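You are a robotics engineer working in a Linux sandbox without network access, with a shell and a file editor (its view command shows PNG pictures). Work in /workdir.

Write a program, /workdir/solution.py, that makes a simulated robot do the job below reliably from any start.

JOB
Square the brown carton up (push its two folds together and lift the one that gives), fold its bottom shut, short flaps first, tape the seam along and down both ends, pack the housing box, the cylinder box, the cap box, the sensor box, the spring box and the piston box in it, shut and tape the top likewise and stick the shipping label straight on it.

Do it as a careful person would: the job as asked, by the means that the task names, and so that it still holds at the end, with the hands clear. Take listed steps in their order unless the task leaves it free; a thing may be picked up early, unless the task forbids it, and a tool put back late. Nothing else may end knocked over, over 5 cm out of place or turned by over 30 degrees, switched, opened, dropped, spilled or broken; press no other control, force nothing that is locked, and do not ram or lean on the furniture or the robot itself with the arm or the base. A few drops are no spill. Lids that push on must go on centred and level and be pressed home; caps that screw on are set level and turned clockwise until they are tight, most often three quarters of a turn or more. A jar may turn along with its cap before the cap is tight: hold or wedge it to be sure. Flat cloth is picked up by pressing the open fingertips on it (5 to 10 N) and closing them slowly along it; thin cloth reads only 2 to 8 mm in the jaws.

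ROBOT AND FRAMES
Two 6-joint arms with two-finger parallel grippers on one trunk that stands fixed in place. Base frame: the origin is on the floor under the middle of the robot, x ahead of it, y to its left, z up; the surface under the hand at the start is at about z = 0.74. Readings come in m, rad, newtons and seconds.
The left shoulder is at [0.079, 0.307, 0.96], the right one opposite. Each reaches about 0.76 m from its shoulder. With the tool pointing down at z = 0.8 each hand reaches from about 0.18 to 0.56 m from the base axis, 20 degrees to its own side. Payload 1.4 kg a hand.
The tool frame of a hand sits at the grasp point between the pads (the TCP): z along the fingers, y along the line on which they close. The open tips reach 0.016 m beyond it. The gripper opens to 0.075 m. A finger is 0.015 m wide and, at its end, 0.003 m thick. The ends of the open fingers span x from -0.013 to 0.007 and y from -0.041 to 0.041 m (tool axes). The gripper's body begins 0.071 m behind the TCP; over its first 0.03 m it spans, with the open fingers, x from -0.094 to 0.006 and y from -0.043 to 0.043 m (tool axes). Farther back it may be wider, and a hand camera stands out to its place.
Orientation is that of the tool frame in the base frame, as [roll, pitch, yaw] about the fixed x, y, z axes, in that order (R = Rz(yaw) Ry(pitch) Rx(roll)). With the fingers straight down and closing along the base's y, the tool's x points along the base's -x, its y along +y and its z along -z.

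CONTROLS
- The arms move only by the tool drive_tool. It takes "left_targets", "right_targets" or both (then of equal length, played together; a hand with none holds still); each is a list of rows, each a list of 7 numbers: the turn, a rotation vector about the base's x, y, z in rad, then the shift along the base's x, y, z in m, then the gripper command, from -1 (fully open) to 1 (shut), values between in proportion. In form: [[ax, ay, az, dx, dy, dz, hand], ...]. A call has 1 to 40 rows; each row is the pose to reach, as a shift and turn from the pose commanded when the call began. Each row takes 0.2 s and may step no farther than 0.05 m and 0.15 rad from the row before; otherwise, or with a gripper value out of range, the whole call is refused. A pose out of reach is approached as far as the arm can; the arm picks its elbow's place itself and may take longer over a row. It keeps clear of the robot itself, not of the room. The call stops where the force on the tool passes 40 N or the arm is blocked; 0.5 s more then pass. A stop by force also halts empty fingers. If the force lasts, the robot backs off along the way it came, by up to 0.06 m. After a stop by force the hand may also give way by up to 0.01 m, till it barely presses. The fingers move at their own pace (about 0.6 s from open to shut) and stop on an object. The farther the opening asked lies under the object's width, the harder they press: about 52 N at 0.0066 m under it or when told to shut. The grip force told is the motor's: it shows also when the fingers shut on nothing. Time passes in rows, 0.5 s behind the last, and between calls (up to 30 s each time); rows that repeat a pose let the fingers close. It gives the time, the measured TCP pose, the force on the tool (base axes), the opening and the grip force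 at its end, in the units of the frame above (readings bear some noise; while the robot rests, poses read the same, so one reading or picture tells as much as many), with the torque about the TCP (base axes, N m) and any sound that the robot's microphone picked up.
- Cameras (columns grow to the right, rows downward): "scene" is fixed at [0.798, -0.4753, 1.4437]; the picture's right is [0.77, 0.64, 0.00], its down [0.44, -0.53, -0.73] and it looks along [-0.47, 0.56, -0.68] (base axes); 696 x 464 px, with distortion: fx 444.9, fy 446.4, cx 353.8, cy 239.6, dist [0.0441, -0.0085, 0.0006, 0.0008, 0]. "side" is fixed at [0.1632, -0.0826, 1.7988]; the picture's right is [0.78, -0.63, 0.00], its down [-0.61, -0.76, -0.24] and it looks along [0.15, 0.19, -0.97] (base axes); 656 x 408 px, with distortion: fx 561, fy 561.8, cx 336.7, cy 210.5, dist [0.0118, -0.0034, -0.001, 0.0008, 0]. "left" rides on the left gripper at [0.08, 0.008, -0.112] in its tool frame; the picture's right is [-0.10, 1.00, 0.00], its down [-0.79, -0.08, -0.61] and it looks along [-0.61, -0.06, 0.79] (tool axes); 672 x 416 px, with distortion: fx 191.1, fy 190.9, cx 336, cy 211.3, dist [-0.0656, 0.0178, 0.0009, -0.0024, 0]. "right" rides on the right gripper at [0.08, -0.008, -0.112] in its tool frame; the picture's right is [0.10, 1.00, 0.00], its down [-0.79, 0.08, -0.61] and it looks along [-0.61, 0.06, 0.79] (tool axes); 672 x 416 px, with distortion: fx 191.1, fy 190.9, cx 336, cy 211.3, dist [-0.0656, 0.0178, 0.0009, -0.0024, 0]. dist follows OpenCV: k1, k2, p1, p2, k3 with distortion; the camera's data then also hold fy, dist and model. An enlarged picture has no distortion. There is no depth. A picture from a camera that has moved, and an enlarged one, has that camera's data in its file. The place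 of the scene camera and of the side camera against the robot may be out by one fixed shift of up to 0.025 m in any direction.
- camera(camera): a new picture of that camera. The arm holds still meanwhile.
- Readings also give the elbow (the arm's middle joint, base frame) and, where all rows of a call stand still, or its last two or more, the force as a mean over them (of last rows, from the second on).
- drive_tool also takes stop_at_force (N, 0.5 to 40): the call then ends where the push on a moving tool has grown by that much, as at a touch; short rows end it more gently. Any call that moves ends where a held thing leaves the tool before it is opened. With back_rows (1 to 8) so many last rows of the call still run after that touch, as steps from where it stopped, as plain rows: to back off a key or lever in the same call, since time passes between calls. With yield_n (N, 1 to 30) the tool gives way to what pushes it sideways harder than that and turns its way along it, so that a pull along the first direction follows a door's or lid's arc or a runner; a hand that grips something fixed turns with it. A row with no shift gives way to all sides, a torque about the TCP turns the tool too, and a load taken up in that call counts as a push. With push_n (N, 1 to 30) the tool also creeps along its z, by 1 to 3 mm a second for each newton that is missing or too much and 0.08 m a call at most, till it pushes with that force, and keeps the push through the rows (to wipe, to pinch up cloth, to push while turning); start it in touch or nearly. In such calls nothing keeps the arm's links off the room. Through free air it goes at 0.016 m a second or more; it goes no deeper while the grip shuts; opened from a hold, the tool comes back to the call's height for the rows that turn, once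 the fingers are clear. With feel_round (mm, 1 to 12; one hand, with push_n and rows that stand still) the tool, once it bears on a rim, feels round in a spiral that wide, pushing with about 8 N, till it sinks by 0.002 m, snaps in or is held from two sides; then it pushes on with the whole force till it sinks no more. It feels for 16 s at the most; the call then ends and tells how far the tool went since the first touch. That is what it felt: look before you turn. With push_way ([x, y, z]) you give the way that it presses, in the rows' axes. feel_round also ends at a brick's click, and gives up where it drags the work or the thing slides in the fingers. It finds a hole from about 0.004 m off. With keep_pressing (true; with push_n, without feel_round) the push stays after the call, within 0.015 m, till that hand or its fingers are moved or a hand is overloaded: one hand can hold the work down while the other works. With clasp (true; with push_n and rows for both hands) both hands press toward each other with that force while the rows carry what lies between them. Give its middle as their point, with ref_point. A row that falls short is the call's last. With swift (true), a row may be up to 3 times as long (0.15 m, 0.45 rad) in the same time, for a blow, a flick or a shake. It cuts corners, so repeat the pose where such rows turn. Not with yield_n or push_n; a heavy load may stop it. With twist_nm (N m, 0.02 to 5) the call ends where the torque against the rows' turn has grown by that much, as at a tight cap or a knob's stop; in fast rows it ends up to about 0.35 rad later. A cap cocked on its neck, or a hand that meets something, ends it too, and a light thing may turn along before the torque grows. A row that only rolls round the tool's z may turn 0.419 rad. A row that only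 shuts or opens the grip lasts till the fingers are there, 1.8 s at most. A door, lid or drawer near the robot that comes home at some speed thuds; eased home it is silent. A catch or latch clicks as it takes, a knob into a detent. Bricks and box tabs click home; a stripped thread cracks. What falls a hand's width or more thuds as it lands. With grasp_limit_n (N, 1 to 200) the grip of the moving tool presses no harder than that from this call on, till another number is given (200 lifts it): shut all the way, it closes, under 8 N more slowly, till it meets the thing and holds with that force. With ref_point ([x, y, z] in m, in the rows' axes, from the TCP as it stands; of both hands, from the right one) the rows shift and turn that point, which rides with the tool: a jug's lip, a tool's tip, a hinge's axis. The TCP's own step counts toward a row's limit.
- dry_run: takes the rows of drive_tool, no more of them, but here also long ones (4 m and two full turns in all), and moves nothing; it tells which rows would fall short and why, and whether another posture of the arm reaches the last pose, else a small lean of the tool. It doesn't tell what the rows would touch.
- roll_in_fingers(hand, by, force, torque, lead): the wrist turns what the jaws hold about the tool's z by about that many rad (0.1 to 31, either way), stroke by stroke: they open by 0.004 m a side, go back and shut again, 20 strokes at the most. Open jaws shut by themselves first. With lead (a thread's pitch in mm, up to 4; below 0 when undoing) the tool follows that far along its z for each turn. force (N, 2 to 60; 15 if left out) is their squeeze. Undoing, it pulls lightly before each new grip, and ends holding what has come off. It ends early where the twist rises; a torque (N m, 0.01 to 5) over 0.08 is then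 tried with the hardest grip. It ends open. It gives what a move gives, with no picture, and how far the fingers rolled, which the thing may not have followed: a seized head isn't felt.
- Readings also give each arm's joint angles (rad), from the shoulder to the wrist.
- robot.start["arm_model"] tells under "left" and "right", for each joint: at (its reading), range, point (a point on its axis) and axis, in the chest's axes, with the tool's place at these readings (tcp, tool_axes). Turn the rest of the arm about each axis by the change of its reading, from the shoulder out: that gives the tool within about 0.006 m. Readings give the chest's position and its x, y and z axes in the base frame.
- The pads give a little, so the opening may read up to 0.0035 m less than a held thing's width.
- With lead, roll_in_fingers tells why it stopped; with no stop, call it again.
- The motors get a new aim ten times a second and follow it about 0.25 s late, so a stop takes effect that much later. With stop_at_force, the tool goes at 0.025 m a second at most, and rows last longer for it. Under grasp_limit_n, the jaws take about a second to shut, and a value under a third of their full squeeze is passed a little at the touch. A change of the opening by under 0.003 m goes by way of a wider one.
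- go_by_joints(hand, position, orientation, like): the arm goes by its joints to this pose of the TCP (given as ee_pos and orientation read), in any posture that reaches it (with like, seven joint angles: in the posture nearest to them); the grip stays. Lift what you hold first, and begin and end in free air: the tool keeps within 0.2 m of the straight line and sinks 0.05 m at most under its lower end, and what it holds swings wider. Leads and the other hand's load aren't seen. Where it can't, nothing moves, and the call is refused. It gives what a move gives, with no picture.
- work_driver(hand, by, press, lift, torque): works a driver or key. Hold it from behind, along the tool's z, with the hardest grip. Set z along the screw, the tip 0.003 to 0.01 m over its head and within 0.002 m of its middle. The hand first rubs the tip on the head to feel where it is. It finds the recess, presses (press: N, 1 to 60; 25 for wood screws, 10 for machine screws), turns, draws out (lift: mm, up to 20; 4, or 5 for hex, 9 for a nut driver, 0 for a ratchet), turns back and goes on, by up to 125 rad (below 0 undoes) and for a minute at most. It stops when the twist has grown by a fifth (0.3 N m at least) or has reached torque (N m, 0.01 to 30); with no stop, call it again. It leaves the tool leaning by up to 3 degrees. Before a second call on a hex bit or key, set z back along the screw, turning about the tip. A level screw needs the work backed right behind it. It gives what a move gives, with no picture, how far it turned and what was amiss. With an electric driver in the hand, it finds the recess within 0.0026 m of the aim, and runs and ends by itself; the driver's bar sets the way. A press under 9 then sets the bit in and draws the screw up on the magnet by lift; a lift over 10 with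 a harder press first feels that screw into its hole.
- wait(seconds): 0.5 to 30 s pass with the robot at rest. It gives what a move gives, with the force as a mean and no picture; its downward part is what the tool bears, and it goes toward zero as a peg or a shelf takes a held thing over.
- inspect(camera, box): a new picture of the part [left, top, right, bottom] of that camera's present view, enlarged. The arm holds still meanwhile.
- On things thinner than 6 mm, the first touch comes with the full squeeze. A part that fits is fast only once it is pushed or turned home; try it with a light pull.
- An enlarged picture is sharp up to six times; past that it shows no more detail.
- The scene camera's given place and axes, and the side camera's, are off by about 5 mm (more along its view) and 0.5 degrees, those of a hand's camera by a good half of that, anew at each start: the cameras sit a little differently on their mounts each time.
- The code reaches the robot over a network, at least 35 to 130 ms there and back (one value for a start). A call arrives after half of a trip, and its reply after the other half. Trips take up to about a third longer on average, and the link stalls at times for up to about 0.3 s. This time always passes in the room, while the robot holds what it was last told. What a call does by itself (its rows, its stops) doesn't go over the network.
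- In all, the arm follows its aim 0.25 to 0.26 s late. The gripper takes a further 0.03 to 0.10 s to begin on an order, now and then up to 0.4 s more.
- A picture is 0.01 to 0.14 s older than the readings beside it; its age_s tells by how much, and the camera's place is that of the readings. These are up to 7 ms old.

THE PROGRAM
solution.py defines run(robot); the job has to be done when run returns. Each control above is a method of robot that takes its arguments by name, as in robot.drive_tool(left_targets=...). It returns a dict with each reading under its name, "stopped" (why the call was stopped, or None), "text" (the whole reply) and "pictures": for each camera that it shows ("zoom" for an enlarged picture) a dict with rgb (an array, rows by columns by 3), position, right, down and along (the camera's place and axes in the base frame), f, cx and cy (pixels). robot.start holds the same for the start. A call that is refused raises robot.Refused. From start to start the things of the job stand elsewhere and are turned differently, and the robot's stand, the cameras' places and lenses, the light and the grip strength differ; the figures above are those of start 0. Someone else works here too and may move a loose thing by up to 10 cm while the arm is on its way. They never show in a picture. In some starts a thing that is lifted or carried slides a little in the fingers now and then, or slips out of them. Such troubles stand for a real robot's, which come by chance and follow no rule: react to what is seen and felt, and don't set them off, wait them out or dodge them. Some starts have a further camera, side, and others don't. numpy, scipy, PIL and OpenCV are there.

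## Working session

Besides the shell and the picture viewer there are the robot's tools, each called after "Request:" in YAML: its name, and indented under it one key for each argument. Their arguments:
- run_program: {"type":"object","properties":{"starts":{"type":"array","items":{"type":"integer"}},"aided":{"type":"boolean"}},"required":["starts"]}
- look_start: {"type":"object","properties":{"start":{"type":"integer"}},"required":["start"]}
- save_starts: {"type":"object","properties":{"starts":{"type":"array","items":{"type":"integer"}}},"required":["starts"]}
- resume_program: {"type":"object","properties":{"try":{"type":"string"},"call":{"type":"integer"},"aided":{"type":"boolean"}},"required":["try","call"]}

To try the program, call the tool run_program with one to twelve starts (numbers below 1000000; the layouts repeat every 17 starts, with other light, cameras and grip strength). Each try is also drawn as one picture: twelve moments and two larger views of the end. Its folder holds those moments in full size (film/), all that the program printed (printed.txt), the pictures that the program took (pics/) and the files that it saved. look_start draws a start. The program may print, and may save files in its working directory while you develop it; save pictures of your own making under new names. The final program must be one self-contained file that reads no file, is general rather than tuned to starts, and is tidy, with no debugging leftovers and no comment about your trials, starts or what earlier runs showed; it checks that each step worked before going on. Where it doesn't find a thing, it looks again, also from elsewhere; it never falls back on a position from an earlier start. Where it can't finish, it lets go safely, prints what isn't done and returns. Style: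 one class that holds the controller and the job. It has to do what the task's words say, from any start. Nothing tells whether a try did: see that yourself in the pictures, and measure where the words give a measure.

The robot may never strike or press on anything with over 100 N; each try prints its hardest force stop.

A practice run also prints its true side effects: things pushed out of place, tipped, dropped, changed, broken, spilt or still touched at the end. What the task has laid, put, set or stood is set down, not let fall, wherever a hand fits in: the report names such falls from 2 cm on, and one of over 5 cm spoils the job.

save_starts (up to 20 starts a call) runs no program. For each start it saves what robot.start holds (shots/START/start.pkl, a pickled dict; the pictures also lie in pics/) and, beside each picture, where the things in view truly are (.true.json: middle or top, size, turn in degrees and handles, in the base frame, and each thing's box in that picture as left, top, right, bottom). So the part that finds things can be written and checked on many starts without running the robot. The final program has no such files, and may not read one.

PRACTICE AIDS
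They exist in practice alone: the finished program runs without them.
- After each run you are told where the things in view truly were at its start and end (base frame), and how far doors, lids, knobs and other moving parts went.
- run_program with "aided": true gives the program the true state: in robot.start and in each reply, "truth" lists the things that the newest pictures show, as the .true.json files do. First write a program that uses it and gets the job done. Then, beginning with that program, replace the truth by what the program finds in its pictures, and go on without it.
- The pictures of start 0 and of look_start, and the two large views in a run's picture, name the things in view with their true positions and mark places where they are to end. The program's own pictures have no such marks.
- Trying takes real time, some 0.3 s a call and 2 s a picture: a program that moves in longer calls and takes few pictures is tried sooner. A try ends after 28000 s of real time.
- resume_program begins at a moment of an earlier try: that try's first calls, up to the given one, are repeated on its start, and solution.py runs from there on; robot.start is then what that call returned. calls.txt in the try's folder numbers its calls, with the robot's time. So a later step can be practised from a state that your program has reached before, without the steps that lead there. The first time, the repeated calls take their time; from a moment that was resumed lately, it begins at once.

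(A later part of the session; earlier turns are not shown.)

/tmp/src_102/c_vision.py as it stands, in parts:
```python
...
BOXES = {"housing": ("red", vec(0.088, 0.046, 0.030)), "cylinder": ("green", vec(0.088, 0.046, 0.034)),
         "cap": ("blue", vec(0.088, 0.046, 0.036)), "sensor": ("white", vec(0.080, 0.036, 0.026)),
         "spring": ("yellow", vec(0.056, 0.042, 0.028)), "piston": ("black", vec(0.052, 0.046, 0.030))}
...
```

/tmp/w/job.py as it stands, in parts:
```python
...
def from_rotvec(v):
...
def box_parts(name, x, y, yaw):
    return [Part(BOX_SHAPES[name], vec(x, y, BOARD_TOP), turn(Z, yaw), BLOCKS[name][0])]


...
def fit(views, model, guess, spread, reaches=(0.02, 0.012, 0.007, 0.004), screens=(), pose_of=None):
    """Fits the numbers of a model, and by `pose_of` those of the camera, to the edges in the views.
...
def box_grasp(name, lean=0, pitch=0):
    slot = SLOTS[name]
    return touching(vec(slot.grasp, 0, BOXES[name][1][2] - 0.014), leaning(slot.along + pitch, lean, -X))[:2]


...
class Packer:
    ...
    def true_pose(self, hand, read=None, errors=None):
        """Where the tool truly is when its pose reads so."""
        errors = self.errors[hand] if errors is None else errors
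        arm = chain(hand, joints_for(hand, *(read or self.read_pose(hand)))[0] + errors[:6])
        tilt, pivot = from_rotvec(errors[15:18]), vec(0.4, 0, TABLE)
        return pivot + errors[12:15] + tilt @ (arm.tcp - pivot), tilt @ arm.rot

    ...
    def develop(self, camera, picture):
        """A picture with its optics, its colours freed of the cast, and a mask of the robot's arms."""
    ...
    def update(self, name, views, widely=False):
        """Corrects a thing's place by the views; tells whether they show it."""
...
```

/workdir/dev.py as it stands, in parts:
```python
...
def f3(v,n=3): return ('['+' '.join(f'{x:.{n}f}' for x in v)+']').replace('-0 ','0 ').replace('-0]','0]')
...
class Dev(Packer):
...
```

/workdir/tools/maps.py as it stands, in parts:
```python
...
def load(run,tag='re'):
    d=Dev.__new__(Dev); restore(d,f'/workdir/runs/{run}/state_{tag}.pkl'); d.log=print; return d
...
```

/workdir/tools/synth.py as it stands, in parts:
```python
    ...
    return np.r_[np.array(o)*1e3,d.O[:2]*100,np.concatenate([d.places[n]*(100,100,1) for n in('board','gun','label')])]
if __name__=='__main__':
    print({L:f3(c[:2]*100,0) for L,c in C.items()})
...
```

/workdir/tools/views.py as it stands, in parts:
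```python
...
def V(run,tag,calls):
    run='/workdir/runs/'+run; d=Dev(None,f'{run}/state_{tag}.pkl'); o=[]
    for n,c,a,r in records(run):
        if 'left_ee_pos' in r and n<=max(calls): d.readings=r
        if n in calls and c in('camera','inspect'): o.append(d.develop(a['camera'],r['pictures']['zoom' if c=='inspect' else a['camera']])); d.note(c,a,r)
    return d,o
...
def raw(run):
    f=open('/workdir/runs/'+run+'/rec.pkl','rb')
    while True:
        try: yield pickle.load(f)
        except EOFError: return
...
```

```bash
cd /workdir; cat > /tmp/sq.py <<'E'
import glob,re
for f in sorted(glob.glob('runs/09[4-9]*/log.txt')+glob.glob('runs/10*/log.txt')):
    t=open(f).read()
    if '=== square_up' not in t: continue
    a=t[:t.index('=== square_up')]; 
    lw=re.findall(r'lw=(\d+)',a)[-4:]; c=re.findall(r' c(\d+) \[',a)[-1]
    b=t[t.index('=== square_up'):]; b=b[:b.index('=== tuck_bottom')] if '=== tuck_bottom' in b else ''
    print(f[5:-8],lw,c,re.findall(r' c(\d+) \[',b), re.findall(r'lw=(\d+)',b))
E
python3 /tmp/sq.py | sed "s/'//g"
```

```text
094_start103 [30, 85] 85 [84, 83, 82, 91, 91, 91, 90, 89, 89] [83, 91]
094_start107 [32, 84] 83 [82, 85, 84, 84, 91, 91, 91, 91, 91, 90, 90, 90, 90] [91]
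094_start108 [31, 84] 84 [84, 83, 82, 92, 91, 88, 89] [91, 88]
094_start111 [30, 84] 86 [84, 83, 83, 91, 91, 92, 89, 89, 90] [82, 91, 89]
094_start115 [38, 84] 84 [84, 82, 83, 91, 91, 91, 89, 90] [82, 91, 89]
094_start116 [36, 84] 84 [83, 83, 82, 92, 92, 92, 92, 90, 91, 90] [83, 91]
094_start117 [29, 84] 82 [84, 81, 81, 81, 92, 92, 92, 92, 91, 90, 89, 90, 89] [82, 91, 89]
094_start126 [33, 85] 84 [85, 84, 84, 83, 91, 91, 90, 90] [83, 92]
097_start119 [48, 84] 83 [83, 82, 81, 91, 91, 92, 89, 89] [82, 92, 89]
097_start127 [32, 84] 82 [83, 83, 83, 83, 90, 91, 91, 89, 91, 89] [91, 89]
097_start128 [31, 84] 85 [84, 82, 82, 84, 92, 92, 92, 90, 90, 90, 90] [83, 91]
097_start130 [31, 85] 85 [85, 83, 83, 82, 92, 92, 92, 89] [83, 92, 89]
097_start131 [35, 84] 84 [83, 81, 81, 82, 92, 92, 92, 92, 92, 89, 89, 89, 89] [82, 92, 89]
097_start132 [38, 123, 82] 82 [83, 81, 82, 90, 90, 90, 90, 90, 89, 89, 89, 89] [80, 90]
097_start143 [34, 85] 84 [84, 84, 84, 91, 90, 90, 90] [83, 91]
100_start122 [37, 84] 85 [85, 79, 79, 80, 93, 90, 93, 93, 92, 89, 89] [81, 92, 89]
100_start133 [34, 124, 83] 82 [82, 82, 82, 81, 92, 92, 92, 92, 91, 93, 92, 93, 92] [81, 91]
100_start134 [32, 84] 84 [84, 82, 82, 83, 92, 92, 92, 92, 91, 89, 88, 89, 88] [82, 91, 89]
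100_start135 [39, 84] 84 [84, 83, 82, 92, 92, 92, 92, 91, 89, 89] [82, 91, 89]
100_start140 [33, 84] 84 [83, 84, 84, 84, 95, 95, 95, 91, 92, 92] [91, 89]
100_start145 [31, 83] 84 [82, 81, 83, 91, 91, 91, 91, 91, 90, 90, 90, 90] [82, 91]
100_start148 [34, 84] 83 [83, 82, 82, 82, 91, 92, 91, 92, 91, 89, 89] [81, 91, 89]
100_start149 [35, 122, 82] 81 [81, 79, 79, 91, 92, 89, 90] [79, 90, 89]
101_start124 [32, 85] 83 [83, 85, 85, 84, 91, 91, 91, 91, 92, 88, 89, 88, 89] [90, 87]
101_start125 [32, 84] 84 [84, 83, 82, 92, 92, 91, 87, 87, 87, 87] [83, 91, 87]
101_start129 [36, 121, 81] 81 [81, 79, 79, 91, 91, 88, 88] [79, 91, 86]
101_start136 [38, 83] 82 [83, 83, 83, 91, 91, 88, 88] [90, 88]
101_start137 [32, 84] 83 [84, 85, 85, 84, 93, 93, 93, 91, 89, 89, 85, 92, 92, 92, 92] [82, 90, 87, 90]
101_start150 [33, 83] 84 [84, 82, 80, 92, 92, 92, 92, 92, 91, 91, 91, 91] [82, 91]
101_start157 [33, 84] 83 [84, 84, 84, 92, 91, 87, 87, 88, 87, 89, 89, 89, 89] [83, 91, 87, 89]
104_start187 [40, 82] 81 [82, 81, 81, 80, 91, 91, 89, 88] [80, 91, 88]
104_start188 [31, 84] 85 [84, 82, 83, 90, 90, 90, 90, 90, 90, 90, 90] [90]
104_start194 [32, 85] 84 [84, 83, 83, 90, 90, 90, 91, 90, 91, 90] [83, 90]
104_start197 [2, 36, 108, 68] 68 [] []
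104_start199 [2, 38, 84] 84 [84, 81, 81, 91, 90, 88, 88, 88, 88] [81, 91, 88]
104_start200 [34, 122, 81] 81 [81, 81, 81, 80, 91, 91, 91, 89, 88, 88] [79, 90, 86]
104_start201 [32, 83] 81 [81, 83, 82, 91, 91, 92, 94, 89, 94, 89] [82, 92]
104_start202 [30, 84] 83 [83, 80, 81, 91, 91, 90, 89, 87] [81, 91, 87]
104_start203 [40, 84] 83 [84, 82, 82, 81, 92, 92, 88, 88] [82, 91, 87]
104_start208 [32, 84] 84 [84, 84, 85, 91, 91, 91, 91] [83, 90]
```

```bash
cd /workdir; cat tools/views.py; grep -n "^BOXES" -A8 src/c_vision.py; sed -n '220,236p' runs/104_start203/calls.txt | cut -c1-150; for r in 097_start132 100_start133 100_start149 101_start129 104_start200; do grep -B1 -A1 -E "lw=12[0-9]" runs/$r/log.txt | head -3; done
```

```text
"""rebuild the views of a run: V(run,tag,calls) with the state kept under tag"""
import sys; sys.path.insert(0,'/workdir')
import os; os.makedirs('/tmp/mock',exist_ok=True); os.chdir('/tmp/mock')
from dev import *
def V(run,tag,calls):
    run='/workdir/runs/'+run; d=Dev(None,f'{run}/state_{tag}.pkl'); o=[]
    for n,c,a,r in records(run):
        if 'left_ee_pos' in r and n<=max(calls): d.readings=r
        if n in calls and c in('camera','inspect'): o.append(d.develop(a['camera'],r['pictures']['zoom' if c=='inspect' else a['camera']])); d.note(c,a,r)
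    return d,o
def show(views,parts,p,r,size=400,cols=4):
    I=[crop(v,parts,p,r,size) for v in views]; I+=[0*I[0]]*(-len(I)%min(cols,len(I)))
    cv2.imwrite('/workdir/v/a.png',np.vstack([np.hstack(I[i:i+cols]) for i in range(0,len(I),cols)]))
def raw(run):
    f=open('/workdir/runs/'+run+'/rec.pkl','rb')
    while True:
        try: yield pickle.load(f)
        except EOFError: return
def am(a,b):
    D=np.linalg.norm(a[:,None,:3]-b[:,:3],axis=2)-a[:,3:]-b[:,3]; i=np.unravel_index(D.argmin(),D.shape); return f'{D.min()*1e3:.0f}({i[0]},{i[1]})'
87:BOXES = {"housing": ("red", vec(0.088, 0.046, 0.030)), "cylinder": ("green", vec(0.088, 0.046, 0.034)),
88-         "cap": ("blue", vec(0.088, 0.046, 0.036)), "sensor": ("white", vec(0.080, 0.036, 0.026)),
89-         "spring": ("yellow", vec(0.056, 0.042, 0.028)), "piston": ("black", vec(0.052, 0.046, 0.030))}
90-FALLEN = {f"{name} on {side}": (colour, size[order]) for name, (colour, size) in BOXES.items()
91-          for side, order in (("end", [1, 2, 0]), ("edge", [0, 2, 1]))}
92-BLOCKS = {**BOXES, **FALLEN}
93-BOX_SHAPES = {name: block(-size[0] / 2, size[0] / 2, -size[1] / 2, size[1] / 2, 0, size[2])
94-              for name, (_, size) in BLOCKS.items()}
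95-BOARD_SIZE = vec(0.27, 0.24)
220 770.5 s camera
221 775.7 s drive_tool
222 780.0 s drive_tool
223 789.0 s drive_tool
224 789.0 s inspect
225 789.1 s camera
226 794.6 s drive_tool
227 796.6 s drive_tool
228 805.3 s drive_tool
229 806.3 s drive_tool
230 806.3 s camera
231 807.1 s drive_tool
232 807.2 s inspect
233 807.3 s camera
234 812.4 s drive_tool
235 817.0 s drive_tool
236 825.8 s drive_tool
   span345 [-109.3 -0.3 1.7] [222.6 15.1 95.7]
#72 square_ L Re[8 9 18]F[-2 -1 5] carton[426 97 742 -81 0] lw=123
#73 square_ L R carton[430 99 742 -79 0] lw=82
   span350 [-109.0 -1.6 2.3] [230.4 0.4 86.7]
#71 square_ L Re[6 8 15]F[5 2 2] carton[503 30 742 -86 0] lw=124
#72 square_ L Re[-3 0 0]F[-9 1 -2] carton[504 33 742 -86 0] lw=83
   span349 [-108.6 -5.8 1.4] [229.7 3.5 88.2]
#71 square_ L Re[9 11 21]F[0 -1 5] op0.3 carton[436 109 745 -82 2] lw=122
#72 square_ L R op0.3 carton[432 105 745 -85 2] lw=82
   span346 [-107.3 -9.6 1.5] [226.4 -0.9 91.3]
#67 square_ L op0.3 Re[6 13 26] carton[419 187 742 -79 0] lw=121
#68 square_ L op0.3 RF[6 3 1] carton[416 177 742 -80 0] lw=81
   span350 [-108.3 -5.0 1.3] [231.1 3.6 86.9]
#68 square_ L Re[7 11 21] carton[434 108 744 -82 1] lw=122
#69 square_ L R lw=81
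```

```bash
cd /workdir; sed -n '/^def outline/,$p' src/c_vision.py
```

```text
def outline(view, parts, screens=(), spacing=0.008):
    """Points on the edges of the parts that should show in the view; `screens` only hide them."""
    eye = view["pose"][0]
    owner, local, along, outward = [], [], [], []
    for index, part in enumerate(parts):
        shape = part.shape
        facing = shape.normals @ (part.rot.T @ (eye - part.pos)) > shape.offsets
        for edge in np.flatnonzero(facing[shape.faces[:, 0]] != facing[shape.faces[:, 1]]):
            run = shape.ends[edge] - shape.starts[edge]
            count = int(np.linalg.norm(run) / spacing + 0.5)
            if count and part.colour:
                local.append(shape.starts[edge] + np.outer((np.arange(count) + 0.5) / count, run))
                owner += [index] * count
                along += [part.rot @ unit(run)] * count
                outward += [part.rot @ shape.normals[shape.faces[edge]].sum(0)] * count
    owner, local = np.array(owner, int), np.vstack(local + [np.zeros((0, 3))])
    along, outward = np.reshape(along, (-1, 3)), np.reshape(outward, (-1, 3))
    points = on_parts(parts, owner, local)
    distance = np.linalg.norm(points - eye, axis=1)
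    ways = (points - eye) / distance[:, None]
    aside = np.cross(ways, along)
    aside *= (np.sign((aside * outward).sum(1)) / (np.linalg.norm(aside, axis=1) + 1e-9))[:, None]
    solids = list(parts) + list(screens)
    nudge = aside / distance[:, None]
    before, _, own_face = first_hits(eye, ways - 0.004 * nudge, solids)
    beyond, behind, next_face = first_hits(eye, ways + 0.004 * nudge, solids)
    colours = np.array([part.colour for part in solids] + [""])
    inner = colours[behind] == colours[owner]
    pixel = project(view, points)
    tangent = project(view, points + 0.001 * along) - pixel
    normal = tangent[:, ::-1] * (1, -1) / (np.linalg.norm(tangent, axis=1)[:, None] + 1e-9)
    scale = (normal * (project(view, points + 0.001 * aside) - pixel)).sum(1) / 0.001
    normal *= np.sign(scale)[:, None]
    keep = (np.minimum(before, beyond) > distance - 0.015) & (np.abs(scale) > 50)
    keep &= first_hits(eye, ways, solids)[0] > distance - 0.002
    keep &= ~inner | ((own_face * next_face).sum(1) < 0.7)
    if view["free"] is not None:
        keep &= sample(view["free"], pixel) > 0.9
    return Edges(*(field[keep] for field in (owner, local, pixel, normal, inner, np.abs(scale))))


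def on_parts(parts, owner, local):
    """Points given in their parts' frames, in the base frame."""
    rots, origins = np.array([part.rot for part in parts]), np.array([part.pos for part in parts])
    return np.einsum("nij,nj->ni", rots[owner], local) + origins[owner]


def match(view, parts, edges, reach):
    """Seeks each edge point across its edge, as far as `reach`: the pixels found and their quality."""
    if not len(edges.part):
        return edges.pixel, np.zeros(0)
    span = np.clip(reach * edges.scale, 3, 60)
    steps = np.arange(-int(span.max()) - 5, int(span.max()) + 6)
    tangent = edges.normal[:, ::-1] * (1, -1)
    lines = (edges.pixel[:, None, None] + steps[:, None, None] * edges.normal[:, None, None]
             + vec(-1.5, 0, 1.5)[:, None] * tangent[:, None, None])
    like = np.zeros(lines.shape[:2])
    colours = np.array([part.colour for part in parts])[edges.part]
    for colour in set(colours):
        like[colours == colour] = sample(likeness(view, colour), lines[colours == colour]).mean(2)
    shade = sample(view["rgb"], lines).mean(2)
    slope = np.linalg.norm(np.gradient(shade, axis=1), axis=2)
    inside = np.maximum(np.roll(like, 1, 1), (np.roll(like, 2, 1) + np.roll(like, 3, 1)) / 2)
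    outside = (np.roll(like, -2, 1) + np.roll(like, -3, 1) + np.roll(like, -4, 1)) / 3
    fits = np.where(edges.inner[:, None], 0.6 * inside * outside, np.clip(inside - outside, 0, 1))
    quality = fits * slope / (slope + np.where(edges.inner, 6, 2)[:, None])
    quality *= (slope >= np.roll(slope, 1, 1)) & (slope >= np.roll(slope, -1, 1)) & (np.abs(steps) <= span[:, None])
    free = sample(view["free"], lines[:, :, 1])
    quality *= (np.roll(free, 4, 1) > 0.9) & (np.roll(free, -4, 1) > 0.9)
    best = (quality * np.exp(-(steps / span[:, None]) ** 2)).argmax(1)
    rows = np.arange(len(best))
    low, top, high = (slope[rows, (best + k) % len(steps)] for k in (-1, 0, 1))
    offset = steps[best] + np.clip(0.5 * (high - low) / (2 * top - low - high + 1e-6), -0.5, 0.5)
    return edges.pixel + offset[:, None] * edges.normal, quality[rows, best]


def sightings(view, parts, reach, screens=(), spacing=0.008):
    """The edge points that were found, at the pixels where they were, and how many were sought."""
    edges = outline(view, parts, screens, spacing)
    pixel, quality = match(view, parts, edges, reach)
    return Edges(*(field[quality > 0.25] for field in edges._replace(pixel=pixel))), np.sum(~edges.inner)


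def misses(view, parts, edges, pose=None):
    """How far, in metres at the thing, the model's edges lie from where they were seen."""
    pixel = project(view, on_parts(parts, edges.part, edges.local), pose)
    return np.clip(((pixel - edges.pixel) * edges.normal).sum(1) / edges.scale, -0.1, 0.1)


def fit(views, model, guess, spread, reaches=(0.02, 0.012, 0.007, 0.004), screens=(), pose_of=None):
    """Fits the numbers of a model, and by `pose_of` those of the camera, to the edges in the views.

    `spread` gives the guess's standard deviations, or its covariance. Returns the numbers, their
    covariance and the share of the outline that was found where the model puts it.
    """
    guess, spread = np.array(guess, float), np.array(spread, float)
    covariance = np.diag(spread ** 2) if spread.ndim == 1 else spread
    whiten = np.linalg.inv(np.linalg.cholesky(covariance))
    steps = 0.01 * np.sqrt(np.diag(covariance))

    def gaps(x):
        parts = model(x)
        return np.concatenate([misses(view, parts, edges, pose_of and pose_of(x))
                               for view, (edges, _) in zip(views, seen)])

    def residuals(x):
        return np.r_[gaps(x) / noise, whiten @ (x - guess)]

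    x = guess
    for reach in reaches:
        for view in views if pose_of else ():
            view["pose"] = pose_of(x)
        seen = [sightings(view, model(x), reach, screens) for view in views]
        inner = np.concatenate([edges.inner for edges, _ in seen])
        blur = np.concatenate([1 / edges.scale for edges, _ in seen])
        noise = np.hypot(reach / 3, blur) * np.where(inner, 2, 1)
        x = least_squares(residuals, x, steps, 1, np.r_[np.full(len(noise), 0.7), np.full(len(x), np.inf)])
    now = residuals(x)
    good = np.abs(gaps(x)) < np.hypot(0.002, blur)
    slopes = np.column_stack([residuals(x + step) - now for step in np.diag(steps)]) / steps
    slopes = slopes[np.r_[good, np.ones(len(x), bool)]]
    return x, np.linalg.inv(slopes.T @ slopes), np.sum(good & ~inner) / (sum(n for _, n in seen) + 4)


def cover(view, parts, others, middle):
    """The area that looks like card, less all other, that the parts cover in a view where no other card shows."""
    grid = np.stack(np.meshgrid(*(np.arange(2, size, 4) for size in view["free"].shape[::-1])), -1).reshape(-1, 2)
    (eye, rot), ways = view["pose"], rays(view, grid)
    covered = np.isin(first_hits(eye, ways, [*parts, *others])[1], range(len(parts)))
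    covered &= first_hits(eye, ways, [part for part in others if part.colour == "card"])[1] < 0
    area = (4 * np.linalg.norm(middle - eye) / view["focal"][0]) ** 2 * (ways @ rot[:, 2]) ** 3
    return (area * (2 * sample(likeness(view, "card"), grid) - 1))[covered & (sample(view["free"], grid) > 0.9)].sum()


def inner_edges(view, parts, screens):
    """How many more points of the edges between faces of one colour show in a view than chance would bring."""
    edges = outline(view, parts, screens)
    pixel, quality = match(view, parts, edges, 0.004)
    found = (quality > 0.25) & (np.linalg.norm(pixel - edges.pixel, axis=1) < np.hypot(0.002 * edges.scale, 1))
    return (found - 0.4)[edges.inner].sum()


def search(views, model, middle, radius, yaws, screens=(), step=0.006):
    """Tries a model at all places within `radius` of the middle: rows of score, x, y and yaw, best first."""
    shifts = np.mgrid[-radius:radius + 1e-6:step, -radius:radius + 1e-6:step, 0:1].reshape(3, -1).T
    found = []
    for yaw in yaws:
        parts, score = model(*middle, yaw), np.zeros(len(shifts))
        for view in views:
            edges = outline({**view, "free": None}, parts, screens, 0.012)
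            colours = np.array([part.colour for part in parts])[edges.part]
            for colour in set(colours):
                use = (colours == colour) & ~edges.inner
                pixels = project(view, on_parts(parts, edges.part[use], edges.local[use]) + shifts[:, None])
                across = edges.normal[use] * np.maximum(0.55 * step * edges.scale[use], 1.5)[:, None]
                like = likeness(view, colour)
                score += ((sample(like, pixels - across) - sample(like, pixels + across))
                          * sample(view["free"], pixels)).sum(1) / np.sum(~edges.inner)
        found.append((score.max(), *(middle + shifts[score.argmax(), :2]), yaw))
    peaks = [row for k, row in enumerate(found) if row[0] >= max(found[k - 1][0], found[(k + 1) % len(found)][0])]
    return np.array(sorted(peaks, reverse=True))


CELL = 0.01
FLOOR = np.stack(np.meshgrid(np.arange(-0.3, 1.0, CELL), np.arange(-0.9, 0.9, CELL), indexing="ij"), -1)


def from_above(view, image, height):
    """The image laid on the grid FLOOR at this height."""
    return sample(image, project(view, np.dstack([FLOOR, np.full(FLOOR.shape[:2], height)])))


def on_floor(grid, points):
    return sample(grid, ((points[..., :2] - FLOOR[0, 0]) / CELL)[..., ::-1])


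def mosaic(views, colour, height):
    """For each cell of FLOOR, how much it looks like the colour at this height above the table."""
    like = sum(from_above(view, likeness(view, colour) * view["free"], TABLE + height) for view in views)
    return like / (sum(from_above(view, view["free"], TABLE + height) for view in views) + 0.3)


def patches(cover, width, region, count):
    """The middles of the clearest patches of about this width within a region of FLOOR."""
    blur = width / CELL / 3
    cover = (cv2.GaussianBlur(cover, (0, 0), blur) - 0.9 * cv2.GaussianBlur(cover, (0, 0), 2 * blur)) * region
    middles = []
    while len(middles) < count and cover.max() > 0.03:
        middles.append(FLOOR[np.unravel_index(cover.argmax(), cover.shape)])
        cover[np.linalg.norm(FLOOR - middles[-1], axis=2) < width] = 0
    return middles


def best_views(views, point, radius, count):
    """The views that show most of a disc round the point, largest and from highest up."""
    def worth(view):
        ring = project(view, [point + radius * heading(angle) for angle in range(0, 360, 30)])
        sight = view["pose"][0] - point
        return sample(view["free"], ring).mean() ** 4 * view["focal"][0] * sight[2] ** 2 / np.linalg.norm(sight) ** 3

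    return sorted(views, key=worth, reverse=True)[:count]


def footprint(parts, margin=0.0):
    """The cells of FLOOR under the parts."""
    cells = np.zeros(FLOOR.shape[:2], np.uint8)
    for part in parts:
        corners = ((part.shape.starts @ part.rot.T + part.pos)[:, :2] - FLOOR[0, 0]) / CELL
        cv2.fillConvexPoly(cells, cv2.convexHull(np.round(corners[:, ::-1]).astype(np.int32)), 1)
    size = 2 * round(margin / CELL) + 1
    return cv2.dilate(cells, np.ones((size, size), np.uint8)) > 0


def depth_within(cells):
    """For each cell of FLOOR, how deep it lies within a region; below zero outside it."""
    return CELL * (cv2.distanceTransform(cells, cv2.DIST_L2, 5) - cv2.distanceTransform(1 - cells, cv2.DIST_L2, 5))


def colour_cast(view, tone):
    """A camera's colour cast and brightness, told by the green top of the table."""
    near = (np.abs(FLOOR[..., 0] - 0.45) < 0.25) & (np.abs(FLOOR[..., 1]) < 0.5)
    tones = from_above(view, tone, TABLE)[near & (from_above(view, np.ones_like(tone[..., 0]), TABLE) > 0.99)]
    green = -tones[:, 0] - tones[:, 1]
    rough = np.median(tones[(green > np.percentile(green, 75)) & (green < np.percentile(green, 97))], 0)
    table = np.median(tones[np.linalg.norm(tones[:, :2] - rough[:2], axis=1) < 0.06], 0)
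    return (table - TABLE_TONE).astype(np.float32)
```

```bash
cd /workdir; cat > /tmp/a.py <<'E'
import sys; sys.path.insert(0,'/workdir/tools')
from views import *
d,vs=V('104_start203','pack-housing',[212,217,225,230])
I=[np.ascontiguousarray(v['rgb'][...,::-1]).astype(np.uint8)[:, 100:570] for v in vs]
cv2.imwrite('/workdir/v/a.png',np.vstack([np.hstack(I[:2]),np.hstack(I[2:])]))
for n,c,a,r in raw('104_start203'):
    if 221<n<236: print(n,c,[ (t['centre'],t['yaw'],t['tilt']) for t in r.get('truth') or [] if t['name'].startswith('cyl')], r.get('left_ee_pos'))
E
python3 /tmp/a.py; sed -n '/=== turn_upright/,/=== pack-housing/p' runs/104_start201/log.txt | cut -c1-200 | head -60
```

```text
222 drive_tool [([0.209, 0.492, 0.765], 91.0, 0)] [0.4157, -0.0205, 0.967]
223 drive_tool [([0.209, 0.492, 0.765], 91.0, 0)] [0.2094, 0.4632, 0.849]
224 inspect [([0.209, 0.492, 0.765], 91.0, 0)] None
225 camera [([0.209, 0.492, 0.765], 91.0, 0)] None
226 drive_tool [([0.209, 0.442, 0.765], 92.0, 1)] [0.2067, 0.4667, 0.7794]
227 drive_tool [([0.208, 0.444, 0.828], 90.0, 13)] [0.2086, 0.4691, 0.8491]
228 drive_tool [([0.424, 0.01, 0.942], -36.0, 14)] [0.4297, -0.0079, 0.9773]
229 drive_tool [([0.414, -0.003, 0.94], -41.0, 12)] [0.4195, -0.0226, 0.9742]
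230 camera [([0.414, -0.003, 0.94], -41.0, 12)] None
231 drive_tool [([0.414, -0.003, 0.94], -41.0, 12)] [0.4193, -0.0228, 0.9743]
232 inspect [([0.414, -0.003, 0.94], -41.0, 12)] None
233 camera [([0.414, -0.003, 0.94], -41.0, 12)] None
234 drive_tool [([0.396, -0.025, 0.774], -42.0, 21)] [0.4074, -0.0497, 0.7987]
235 drive_tool [([0.394, -0.025, 0.763], -39.0, 3)] [0.4164, -0.0186, 0.9701]
=== turn_upright call 235 t=749 real=1235 cpu=160
   plan stowing stowing stowing stowing stowing stowing towing. m12 [427 73 -1] 7s
   fit3 0.84 [399 -62 -40] c92 [0 5 4 0]
#241 perform Le[3 -1 6] op2.5 ftf=0
#242 perform LF[-5 1 -2] carton[411 138 787 -1 90] ftf=3
   fit4 0.70 [425 64 -1] c92 [1 4 2 -5] err[0 2 0 0]
   fit4W 0.70 [425 64 -1] c92 [1 4 2 -5] err[0 2 0 0]
   fit4W 0.70 [425 64 -1] c92 [1 4 2 -5] err[0 2 0 0]
   plan taking_ m0  0s
#254 take Le[7 4 14]F[0 0 12] housing[380 261 763 94 0]
FAIL pack-housing RuntimeError('the left hand does not hold what it should') pack:2207 take:2062 move:1414 check:1424
=== fail254 call 254 t=826 real=1327 cpu=173
#255 let_go L R 
   fit4 0.76 [426 65 -1] c92 [1 0 1 -6] err[1 3 0 0]
=== recover262 call 262 t=846 real=1349 cpu=175
   plan stowing stowing stowing stowing stowing stowing towing. m12 [434 36 -22] 7s
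   fit3 0.62 [424 61 -1] c92 [1 2 3 -3] err[-1 0 0 1]
#268 perform L op2.5 ftf=1
#269 perform LF[-7 3 -3] carton[447 107 787 -22 90]
   fit4 0.68 [435 37 -21] c92 [0 6 3 -5] err[1 2 0 1]
   fit4W 0.68 [435 37 -21] c92 [0 6 3 -5] err[1 2 0 1]
   fit4W 0.68 [435 37 -21] c92 [0 6 3 -5] err[1 2 0 1]
   plan taking_ m-3  0s
   plan taking_ m2  0s
   plan taking_ m-9  0s
#285 take L op48.5 
#286 take Le[3 -2 2] housing[387 264 763 94 0] !! stopped in row 7 (left hand): the held thing left the tool; the commanded pose is now the measured one
FAIL pack-housing RuntimeError('stopped in row 7 (left hand): the held thing left the tool; the commanded pose is now the measured one') pack:2207 take:2062 move:1410 drive:46
=== fail286 call 286 t=923 real=1438 cpu=190
#287 let_go L R 
   fit4 0.72 [436 38 -21] c91 [0 8 3 -6] err[1 3 0 1]
   fit4W 0.72 [436 38 -21] c91 [0 8 3 -6] err[1 3 0 1]
=== recover296 call 296 t=946 real=1462 cpu=193
   plan stowing stowing stowing stowing stowing stowing towing. m12 [407 72 -2] 8s
   fit3 0.72 [435 34 -21] c92 [0 3 2 -2] err[1 -1 0 0]
#303 perform L op2.5 
#304 perform L carton[395 145 787 -2 90]
   fit4 0.68 [409 72 -2] c91 [1 3 1 -5] err[2 4 0 0]
   fit4W 0.68 [409 72 -2] c91 [1 3 1 -5] err[2 4 0 0]
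   fit4W 0.68 [409 72 -2] c91 [1 3 1 -5] err[2 3 0 0]
   plan taking_ m3  0s
   plan taking_ m-8  0s
#318 take L op49.3 housing[384 263 763 94 1]
#319 take L op45.9 housing[387 264 830 93 12]
#320 approac L op45.9 housing[453 122 963 178 12]
#321 approac LF[-5 4 -3] op45.9 housing[444 70 944 177 12]
   grasp [0 0 0] [0 0 0]
   fit3 0.63 [408 69 -3] c91 [3 3 2 -3] err[1 0 0 -1]
#327 pack L op45.3 housing[448 91 763 175 1]
#328 pack L 
=== pack-housing call 328 t=1054 real=1574 cpu=210
```

View /workdir/v/a.png

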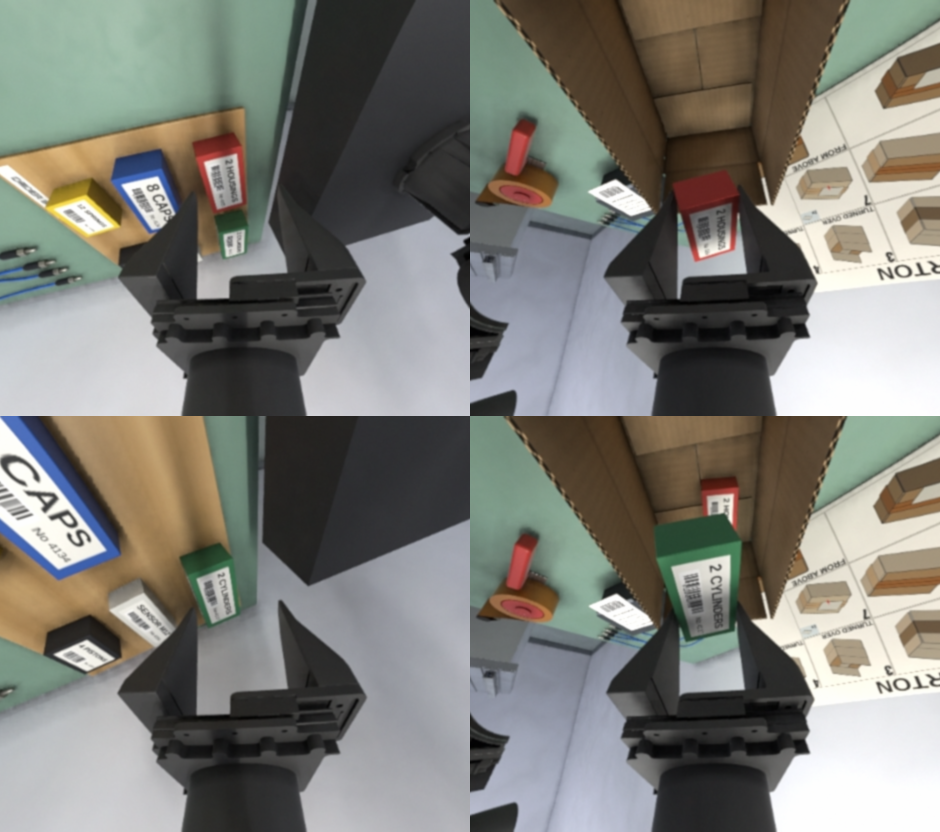

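```bash
cd /workdir; cat > tools/grasps.py <<'E'
"""cache of all held-box views: /tmp/grasps.pkl"""
import sys; sys.path.insert(0,'/workdir/tools')
from views import *
from multiprocessing import Pool
def one(run):
    o=[]; last=None
    if not os.path.exists(f'/workdir/runs/{run}/state_survey.pkl'): return o
    T={}
    for n,c,a,r in raw(run):
        if 'left_ee_pos' in r: rd={k:v for k,v in r.items() if k not in('pictures','truth','text')}
        T.update({t['name']:t for t in r.get('truth') or []})
        if c=='camera' and a['camera']=='left' and last=='drive_tool' and rd['left_opening']>.028 and rd['left_grip_force']>5:
            nm=min((b for b in BOXES if b+' box' in T),key=lambda b:np.linalg.norm(np.subtract(T[b+' box']['centre'],rd['left_ee_pos'])))
            o.append((run,n,nm,rd,r['pictures']['left'],T[nm+' box']))
        last=c
    return o
if __name__=='__main__':
    R=[r for r in sorted(os.listdir('/workdir/runs')) if r[:3] in('092','094','097','100','101','104')]
    G=sum(Pool(2).map(one,R),[]); pickle.dump(G,open('/tmp/grasps.pkl','wb')); print(len(G))
E
time python3 tools/grasps.py; grep -n "^def box_parts" -A6 src/c_vision.py; grep -n "^def likeness" -A22 src/c_vision.py
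```

```text
253
100:def box_parts(name, x, y, yaw):
101-    return [Part(BOX_SHAPES[name], vec(x, y, BOARD_TOP), turn(Z, yaw), BLOCKS[name][0])]
102-
103-
104-def board_parts(x, y, yaw):
105-    return [Part(BOARD, vec(x, y, TABLE), turn(Z, yaw), "card")]
106-
175:def likeness(view, colour):
176-    """For each pixel, how much it looks like the named colour, from 0 to 1."""
177-    if colour not in view["maps"]:
178-        red, blue, light = cv2.split(view["tone"])
179-        saturation = np.hypot(red, blue)
180-        if colour == "white":
181-            like = ramp(-saturation, -0.16, 0.08) * ramp(light, -0.7, 0.2)
182-        elif colour == "paper":
183-            like = ramp(-saturation, -0.13, 0.1) * ramp(light, 0.25, 0.25)
184-        elif colour == "black":
185-            like = ramp(-saturation, -0.26, 0.1) * ramp(-light, 0.65, 0.3)
186-        else:
187-            hue, spread, least, most = HUES[colour]
188-            off = np.abs(wrap(np.degrees(np.arctan2(blue, red)) - hue))
189-            like = ramp(-off, -spread, 10) * ramp(saturation, least, 0.12) * ramp(-saturation, -most, 0.12)
190-        view["maps"][colour] = like.astype(np.float32)
191-    return view["maps"][colour]
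192-
193-
194-def project(view, points, pose=None):
195-    """Pixels of points in the base frame; those far outside the field get negative ones."""
196-    pos, rot = pose or view["pose"]
197-    local = (np.atleast_2d(points) - pos) @ rot
real	0m5.955s
user	0m1.309s
sys	0m1.764s
```

```bash
cd /workdir; cat > /tmp/g.py <<'E'
import sys; sys.path.insert(0,'/workdir/tools')
from views import *
from multiprocessing import Pool
G=pickle.load(open('/tmp/grasps.pkl','rb'))
def prep(i):
    run,n,nm,rd,pic,t=G[i]; d=Dev(None,f'/workdir/runs/{run}/state_survey.pkl'); d.readings=rd; d.log=lambda *a:0
    v=d.develop('left',{**pic,'rgb':cv2.imdecode(pic['rgb'],1)}); d.look=lambda h:v
    pos,rot=d.true_pose('left'); g=box_grasp(nm); axes=rot@g[1].T
    return d,v,nm,g,axes.T@(pos-t['centre']-d.gauge)
def one(i):
    d,v,nm,grasp,tr=prep(i); pos,rot=d.true_pose('left'); parts=box_parts(nm,0,0,0)
    def model(x):
        axes=rot@(from_rotvec(x[3:])@grasp[1]).T
        return [p._replace(pos=pos-axes@(grasp[0]+x[:3]),rot=axes) for p in parts]
    o=[]
    L=BOXES[nm][1][0]
    for x0 in [grasp[0][0],*np.linspace(-L/2,L/2,7)]:
        x,_,sh=fit([v],model,np.r_[x0-grasp[0][0],np.zeros(5)],(0.008,0.001,0.004,0.015,0.06,0.015))
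        o.append((sh,(x[0]+grasp[0][0]-tr[0])*1e3,x[2]*1e3,np.degrees(x[4])))
    return np.array(o),(tr[0]-grasp[0][0])*1e3
if __name__=='__main__':
    R=Pool(2).map(one,range(len(G)))
    for nm in BOXES:
        I=[i for i in range(len(G)) if G[i][2]==nm]
        print(nm,len(I),'share',f3(np.percentile([R[i][0][0,0] for i in I],(0,10,50,90)),2),'err',f3(np.percentile([R[i][0][0,1] for i in I],(0,10,50,90,100)),0))
    for g,(o,t) in zip(G,R):
        b=o[o[:,0].argmax()]
        if o[0,0]<.42 or abs(b[1])>10 or abs(t)>10: print(*g[:3],f'true{t:.0f} nom',f3(o[0]*(100,1,1,1),0),'best',f3(b*(100,1,1,1),0))
E
time python3 /tmp/g.py
```

```text
housing 43 share [0.40 0.51 0.64 0.77] err [-9 -4 -2 -1 1]
cylinder 42 share [0.00 0.50 0.65 0.77] err [-56 -4 -3 -1 1]
cap 46 share [0.74 0.79 0.85 0.87] err [-4 -3 -1 1 3]
sensor 41 share [0.60 0.64 0.71 0.80] err [-3 -2 -1 0 2]
spring 41 share [0.58 0.62 0.73 0.80] err [-4 -3 -2 0 2]
piston 40 share [0.50 0.65 0.77 0.83] err [-5 -3 -2 0 1]
097_start130 245 cylinder true-2 nom [41 -1 -2 1] best [45 -2 -1 2]
100_start135 288 cylinder true6 nom [25 -4 2 -2] best [41 -8 5 -4]
101_start125 284 housing true14 nom [50 -9 2 -1] best [50 -9 2 -1]
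104_start201 322 housing true3 nom [40 -1 3 -6] best [52 -2 4 -6]
104_start203 230 cylinder true58 nom [0 -56 0 0] best [71 -4 2 -4]
real	0m10.755s
user	0m19.170s
sys	0m1.397s
```

```bash
cd /workdir; sed -n '/=== tuck_bottom/,/=== seal-bottom/p' runs/104_start208/log.txt | grep -v "^   fit" | cut -c1-170 | head -64; ls runs/104_start208/tape*; grep -h FAIL runs/09[2-9]*/log.txt runs/10[01]*/log.txt | cut -c1-110 | sort | uniq -c | sort -rn | head -40
```

```text
=== tuck_bottom call 127 t=381 real=409 cpu=54
   plan shuttin taping. rolling rolling towing. m6 [417 -109 -49] 89s
#134 perform L op2.9 carton[265 -38 861 -91 90] lw=87
#135 perform LF[-6 5 -4] carton[356 -152 861 -48 90]
#148 perform L op2.8 R 
#149 perform LF[2 -2 6] op2.8 Re[6 -2 -4]F[4 0 12] carton[357 -155 861 -48 90] fbf=90 kbf=26
#150 perform Le[2 13 -7]F[0 1 18] Re[-4 -10 -6]F[1 -3 13] carton[347 -163 860 -47 90] lbf=104 kbf=87
#151 perform Le[2 14 -7]F[-1 2 17] R 
#161 take R op21.8 gun[370 -488 769 -88 1]
#162 take RF[0 -1 -6] op21.8 gun[373 -488 836 -88 1]
   plan taping. m-0  16s
#163 tape Re[2 0 3]F[7 0 0] op21.8 carton[350 -161 861 -47 90] gun[549 -230 1083 -51 89]
   grasp [-2 0 0] [0 -1 0]
   plan taping. m-1  17s
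#165 tape Re[3 -2 2]F[8 0 -1] op21.8 Le[3 15 -6]F[0 2 19] gun[555 -236 997 -79 88]
#166 tape Re[3 -2 0] op21.8 gun[553 -237 993 -84 88]
#167 tape RF[0 -1 -6] op21.8 gun[551 -236 996 -85 88]
#168 tape Re[-9 5 -1]F[-3 -3 -9] op21.8 Le[16 15 -6]F[1 4 15] carton[347 -163 860 -47 90] lbf=101 lw=89 gun[537 -225 1029 -103 87] !! heard: rip
#169 tape Re[-11 4 -1]F[1 -5 -6] op21.8 gun[538 -225 1030 -110 87]
#170 tape Re[-11 3 -1]F[1 -4 -5] op21.8 
#171 tape R op21.8 Le[14 17 -7]F[3 2 16] gun[538 -223 1040 -91 88]
#172 tape Re[-5 2 2]F[-5 0 -2] op21.8 gun[520 -208 1063 -86 88] kbf=91
#173 tape Re[1 -5 -1] op21.8 Le[12 14 -8]F[2 2 15] carton[345 -166 860 -47 89] gun[459 -149 1069 -54 88] !! heard: snap, rip
#174 tape Re[2 -8 -1]F[0 -3 4] op21.8 
#175 tape Re[2 -7 -1]F[-2 -3 5] op21.8 gun[459 -143 1069 -56 88]
#176 tape Re[3 -6 1]F[2 -2 7] op21.8 Le[0 5 -3]F[-2 2 17] carton[351 -160 861 -47 90] lbf=95 gun[437 -122 1070 -53 88] !! heard: rip
#177 tape RF[1 -2 6] op21.8 Le[-2 3 -11]F[-6 1 -1] gun[315 0 1056 -52 89] !! heard: rip, rip, rip, rip, rip, rip
#178 tape Re[0 1 -4]F[-3 5 -2] op21.8 Le[0 4 -4]F[-2 2 17] gun[278 42 1021 -50 89] !! heard: rip
#179 tape Re[-1 1 -5]F[-1 3 -5] op21.8 gun[277 42 1025 -50 89]
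#180 tape Re[-2 1 -5]F[-1 2 -4] op21.8 
#181 tape Re[1 -9 -4]F[-1 -1 -6] op21.9 Le[2 1 -4]F[1 -1 16] carton[354 -164 861 -47 90] gun[279 43 1022 -49 89] !! heard: rip
#182 tape Le[4 2 -4]F[3 -2 14] Re[2 -8 -1]F[-2 -4 -7] op21.9 gun[282 47 1027 -49 89]
#183 tape Le[5 3 -4]F[4 -2 14] Re[2 -8 1]F[-4 2 -3] op21.9 
#184 tape Le[7 3 -4]F[6 -2 15] Re[2 -8 1]F[-4 4 -3] op21.9 
#185 tape RF[1 -2 -6] op21.8 Le[2 6 -22] carton[354 -161 861 -47 90] gun[294 18 1103 -53 88] !! heard: rip, snap
#186 tape RF[0 -2 -5] op21.8 LF[4 -2 -2] 
#188 approac R op21.8 gun[380 -479 853 -92 4] ftf=2
#189 approac RF[5 2 -6] op21.8 gun[368 -485 835 -89 0]
   grasp [-3 0 0] [0 0 1]
#191 put_gun R op21.8 
#192 put_gun RF[-3 1 6] op21.8 gun[366 -483 769 -89 0]
#193 put_gun Re[3 0 -1] gun[367 -484 769 -85 0]
   tape [41 44 47 63 55 53 58 -1 nan nan nan] min-1
FAIL seal-bottom RuntimeError('the tape has a gap') seal:2132
=== fail201 call 201 t=626 real=931 cpu=121
#202 let_go LF[-4 -2 -2] R 
=== recover210 call 210 t=651 real=950 cpu=122
   plan shuttin taping. rolling rolling m1  10s
#216 take R op21.8 gun[368 -488 770 -85 1]
#217 take Re[2 -1 3]F[1 0 -7] op21.8 gun[369 -488 838 -85 1]
   plan taping. m1  4s
#218 tape RF[-4 1 -7] op21.8 gun[538 -237 1080 -56 89]
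   grasp [-1 0 0] [0 0 0]
   plan taping. m1  4s
#220 tape LF[5 -4 2] 
#221 tape Le[-14 17 -6]F[-3 4 20] 
#222 tape R op21.8 Le[-14 17 -7]F[-3 3 21] gun[543 -243 998 -89 88]
#223 tape R op21.8 gun[544 -243 998 -86 88]
#224 tape Re[3 -1 1] op21.8 gun[544 -243 995 -87 88]
#225 tape Re[3 0 1] op21.8 
#226 tape Re[-5 7 0]F[1 -4 -6] op21.8 Le[-14 16 -6]F[-4 4 22] gun[531 -231 1031 -90 88] !! heard: rip
#227 tape Re[0 3 1]F[-6 0 -9] op21.8 Le[-14 18 -6]F[-3 3 22] gun[532 -229 1041 -86 88] !! heard: rip
#228 tape Re[-4 1 2]F[1 -2 5] op21.8 gun[514 -214 1063 -89 88] !! heard: rip
#229 tape Re[0 -6 0]F[3 0 6] op21.8 Le[-14 17 -7]F[-3 3 20] gun[456 -151 1070 -56 88] !! heard: rip, rip, rip
runs/104_start208/tape201.png
runs/104_start208/tape256.png
runs/104_start208/tape503.png
      8 FAIL seal-top RuntimeError('there is no room to work') seal:1982 perform:1834 begin:1822 steps_for:1814
      6 FAIL seal-bottom RuntimeError('something holds the right hand back') seal:2092 tape:2110 move:1398 settle:1423
      5 FAIL square_up RuntimeError('the carton did not open') square_up:1944
      5 FAIL seal-top RuntimeError('the tape has a gap') seal:2087
      5 FAIL seal-top RuntimeError('the right hand cannot reach where it should') seal:2112 take:2055 move:14 move:140
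      5 FAIL pack-piston RuntimeError('the piston is not where it was') pack:2054 take:1935
      5 FAIL lay_label RuntimeError('the label is out of reach') lay_label:2065 take:1942
      5 FAIL lay_label RuntimeError('the label does not hang in the fingers as it should') lay_label:2179
      4 FAIL seal-bottom RuntimeError('there is no room to work') seal:1994 tape:2007 steps_for:1819
      4 FAIL seal-bottom RuntimeError('there is no room to work') seal:1978 tow:1905 perform:1834 begin:1822
      3 FAIL square_up RuntimeError('there is no room to work') square_up:1950 begin:1913 steps_for:1905
      3 FAIL recover RuntimeError('the right hand cannot reach where it should') recover:2128 let_go:2124 move:1336 dr
      3 FAIL recover RuntimeError('the carton is not as it should be') recover:2238 see:1856
      3 FAIL recover RuntimeError('the carton is not as it should be') recover:2133 see:1792
      3 FAIL pack-cylinder RuntimeError('the left hand does not hold what it should') pack:2161 take:2032 move:1400 ch
      2 FAIL tuck_top RuntimeError('stopped in row 19 (left hand): the force on the tool passed its limit at 43 N (the
      2 FAIL seal-top RuntimeError('something holds the right hand back') seal:2092 tape:2110 move:1398 settle:1423
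      2 FAIL seal-bottom RuntimeError('the tape has a gap') seal:2095
      2 FAIL seal-bottom RuntimeError('the tape has a gap') seal:1997
      2 FAIL seal-bottom RuntimeError('the tape gun is not to be seen') seal:1981
      2 FAIL seal-bottom RuntimeError('the right hand cannot reach where it should') seal:2081 take:2017 approach:1879
      2 FAIL seal-bottom RuntimeError('the long flaps did not shut') seal:1985
      2 FAIL seal-bottom RuntimeError('the left hand cannot reach where it should') seal:1989 tape:2007 move:1336 driv
      2 FAIL seal-bottom RuntimeError('something holds the right hand back') seal:2084 tape:2102 move:1397 settle:1422
      2 FAIL seal-bottom RuntimeError('something holds the right hand back') seal:1994 tape:2012 move:1338 settle:1362
      2 FAIL pack-housing RuntimeError('the left hand does not hold what it should') pack:2161 take:2032 move:1400 che
      1 FAIL tuck_top RuntimeError('stopped in row 21 (left hand): the force on the tool passed its limit at 43 N (the
      1 FAIL tuck_top RuntimeError('stopped in row 19 (left hand): the force on the tool passed its limit at 44 N (the
      1 FAIL tuck_top RuntimeError('stopped in row 18 (left hand): the force on the tool passed its limit at 43 N (the
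      1 FAIL square_up RuntimeError('the right hand cannot reach where it should') square_up:1861 move:1336 drive:45 d
      1 FAIL square_up RuntimeError('the carton did not open') square_up:1879
      1 FAIL square_up RuntimeError('stopped in row 6 (right hand): the force on the tool passed its limit at 40 N (th
      1 FAIL square_up RuntimeError('stopped in row 16 (right hand): the force on the tool passed its limit at 40 N (t
      1 FAIL square_up RuntimeError('a fingertip slipped off its fold') square_up:1959
      1 FAIL seal-top RuntimeError('the right hand does not hold what it should') seal:2112 take:2055 move:1413 check:
      1 FAIL seal-top RuntimeError('the right hand cannot reach where it should') seal:1987 take:1946 move:1336 drive:
      1 FAIL seal-top RuntimeError('stopped in row 1 (right hand): the held thing left the tool; the commanded pose is
      1 FAIL seal-bottom RuntimeError('the right hand does not hold what it should') seal:2089 take:2032 move:1400 che
      1 FAIL seal-bottom RuntimeError('the right hand does not hold what it should') seal:1987 take:1946 move:1340 che
      1 FAIL seal-bottom RuntimeError('the right hand does not get down to where it should') seal:2083 perform:1910 mo
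```

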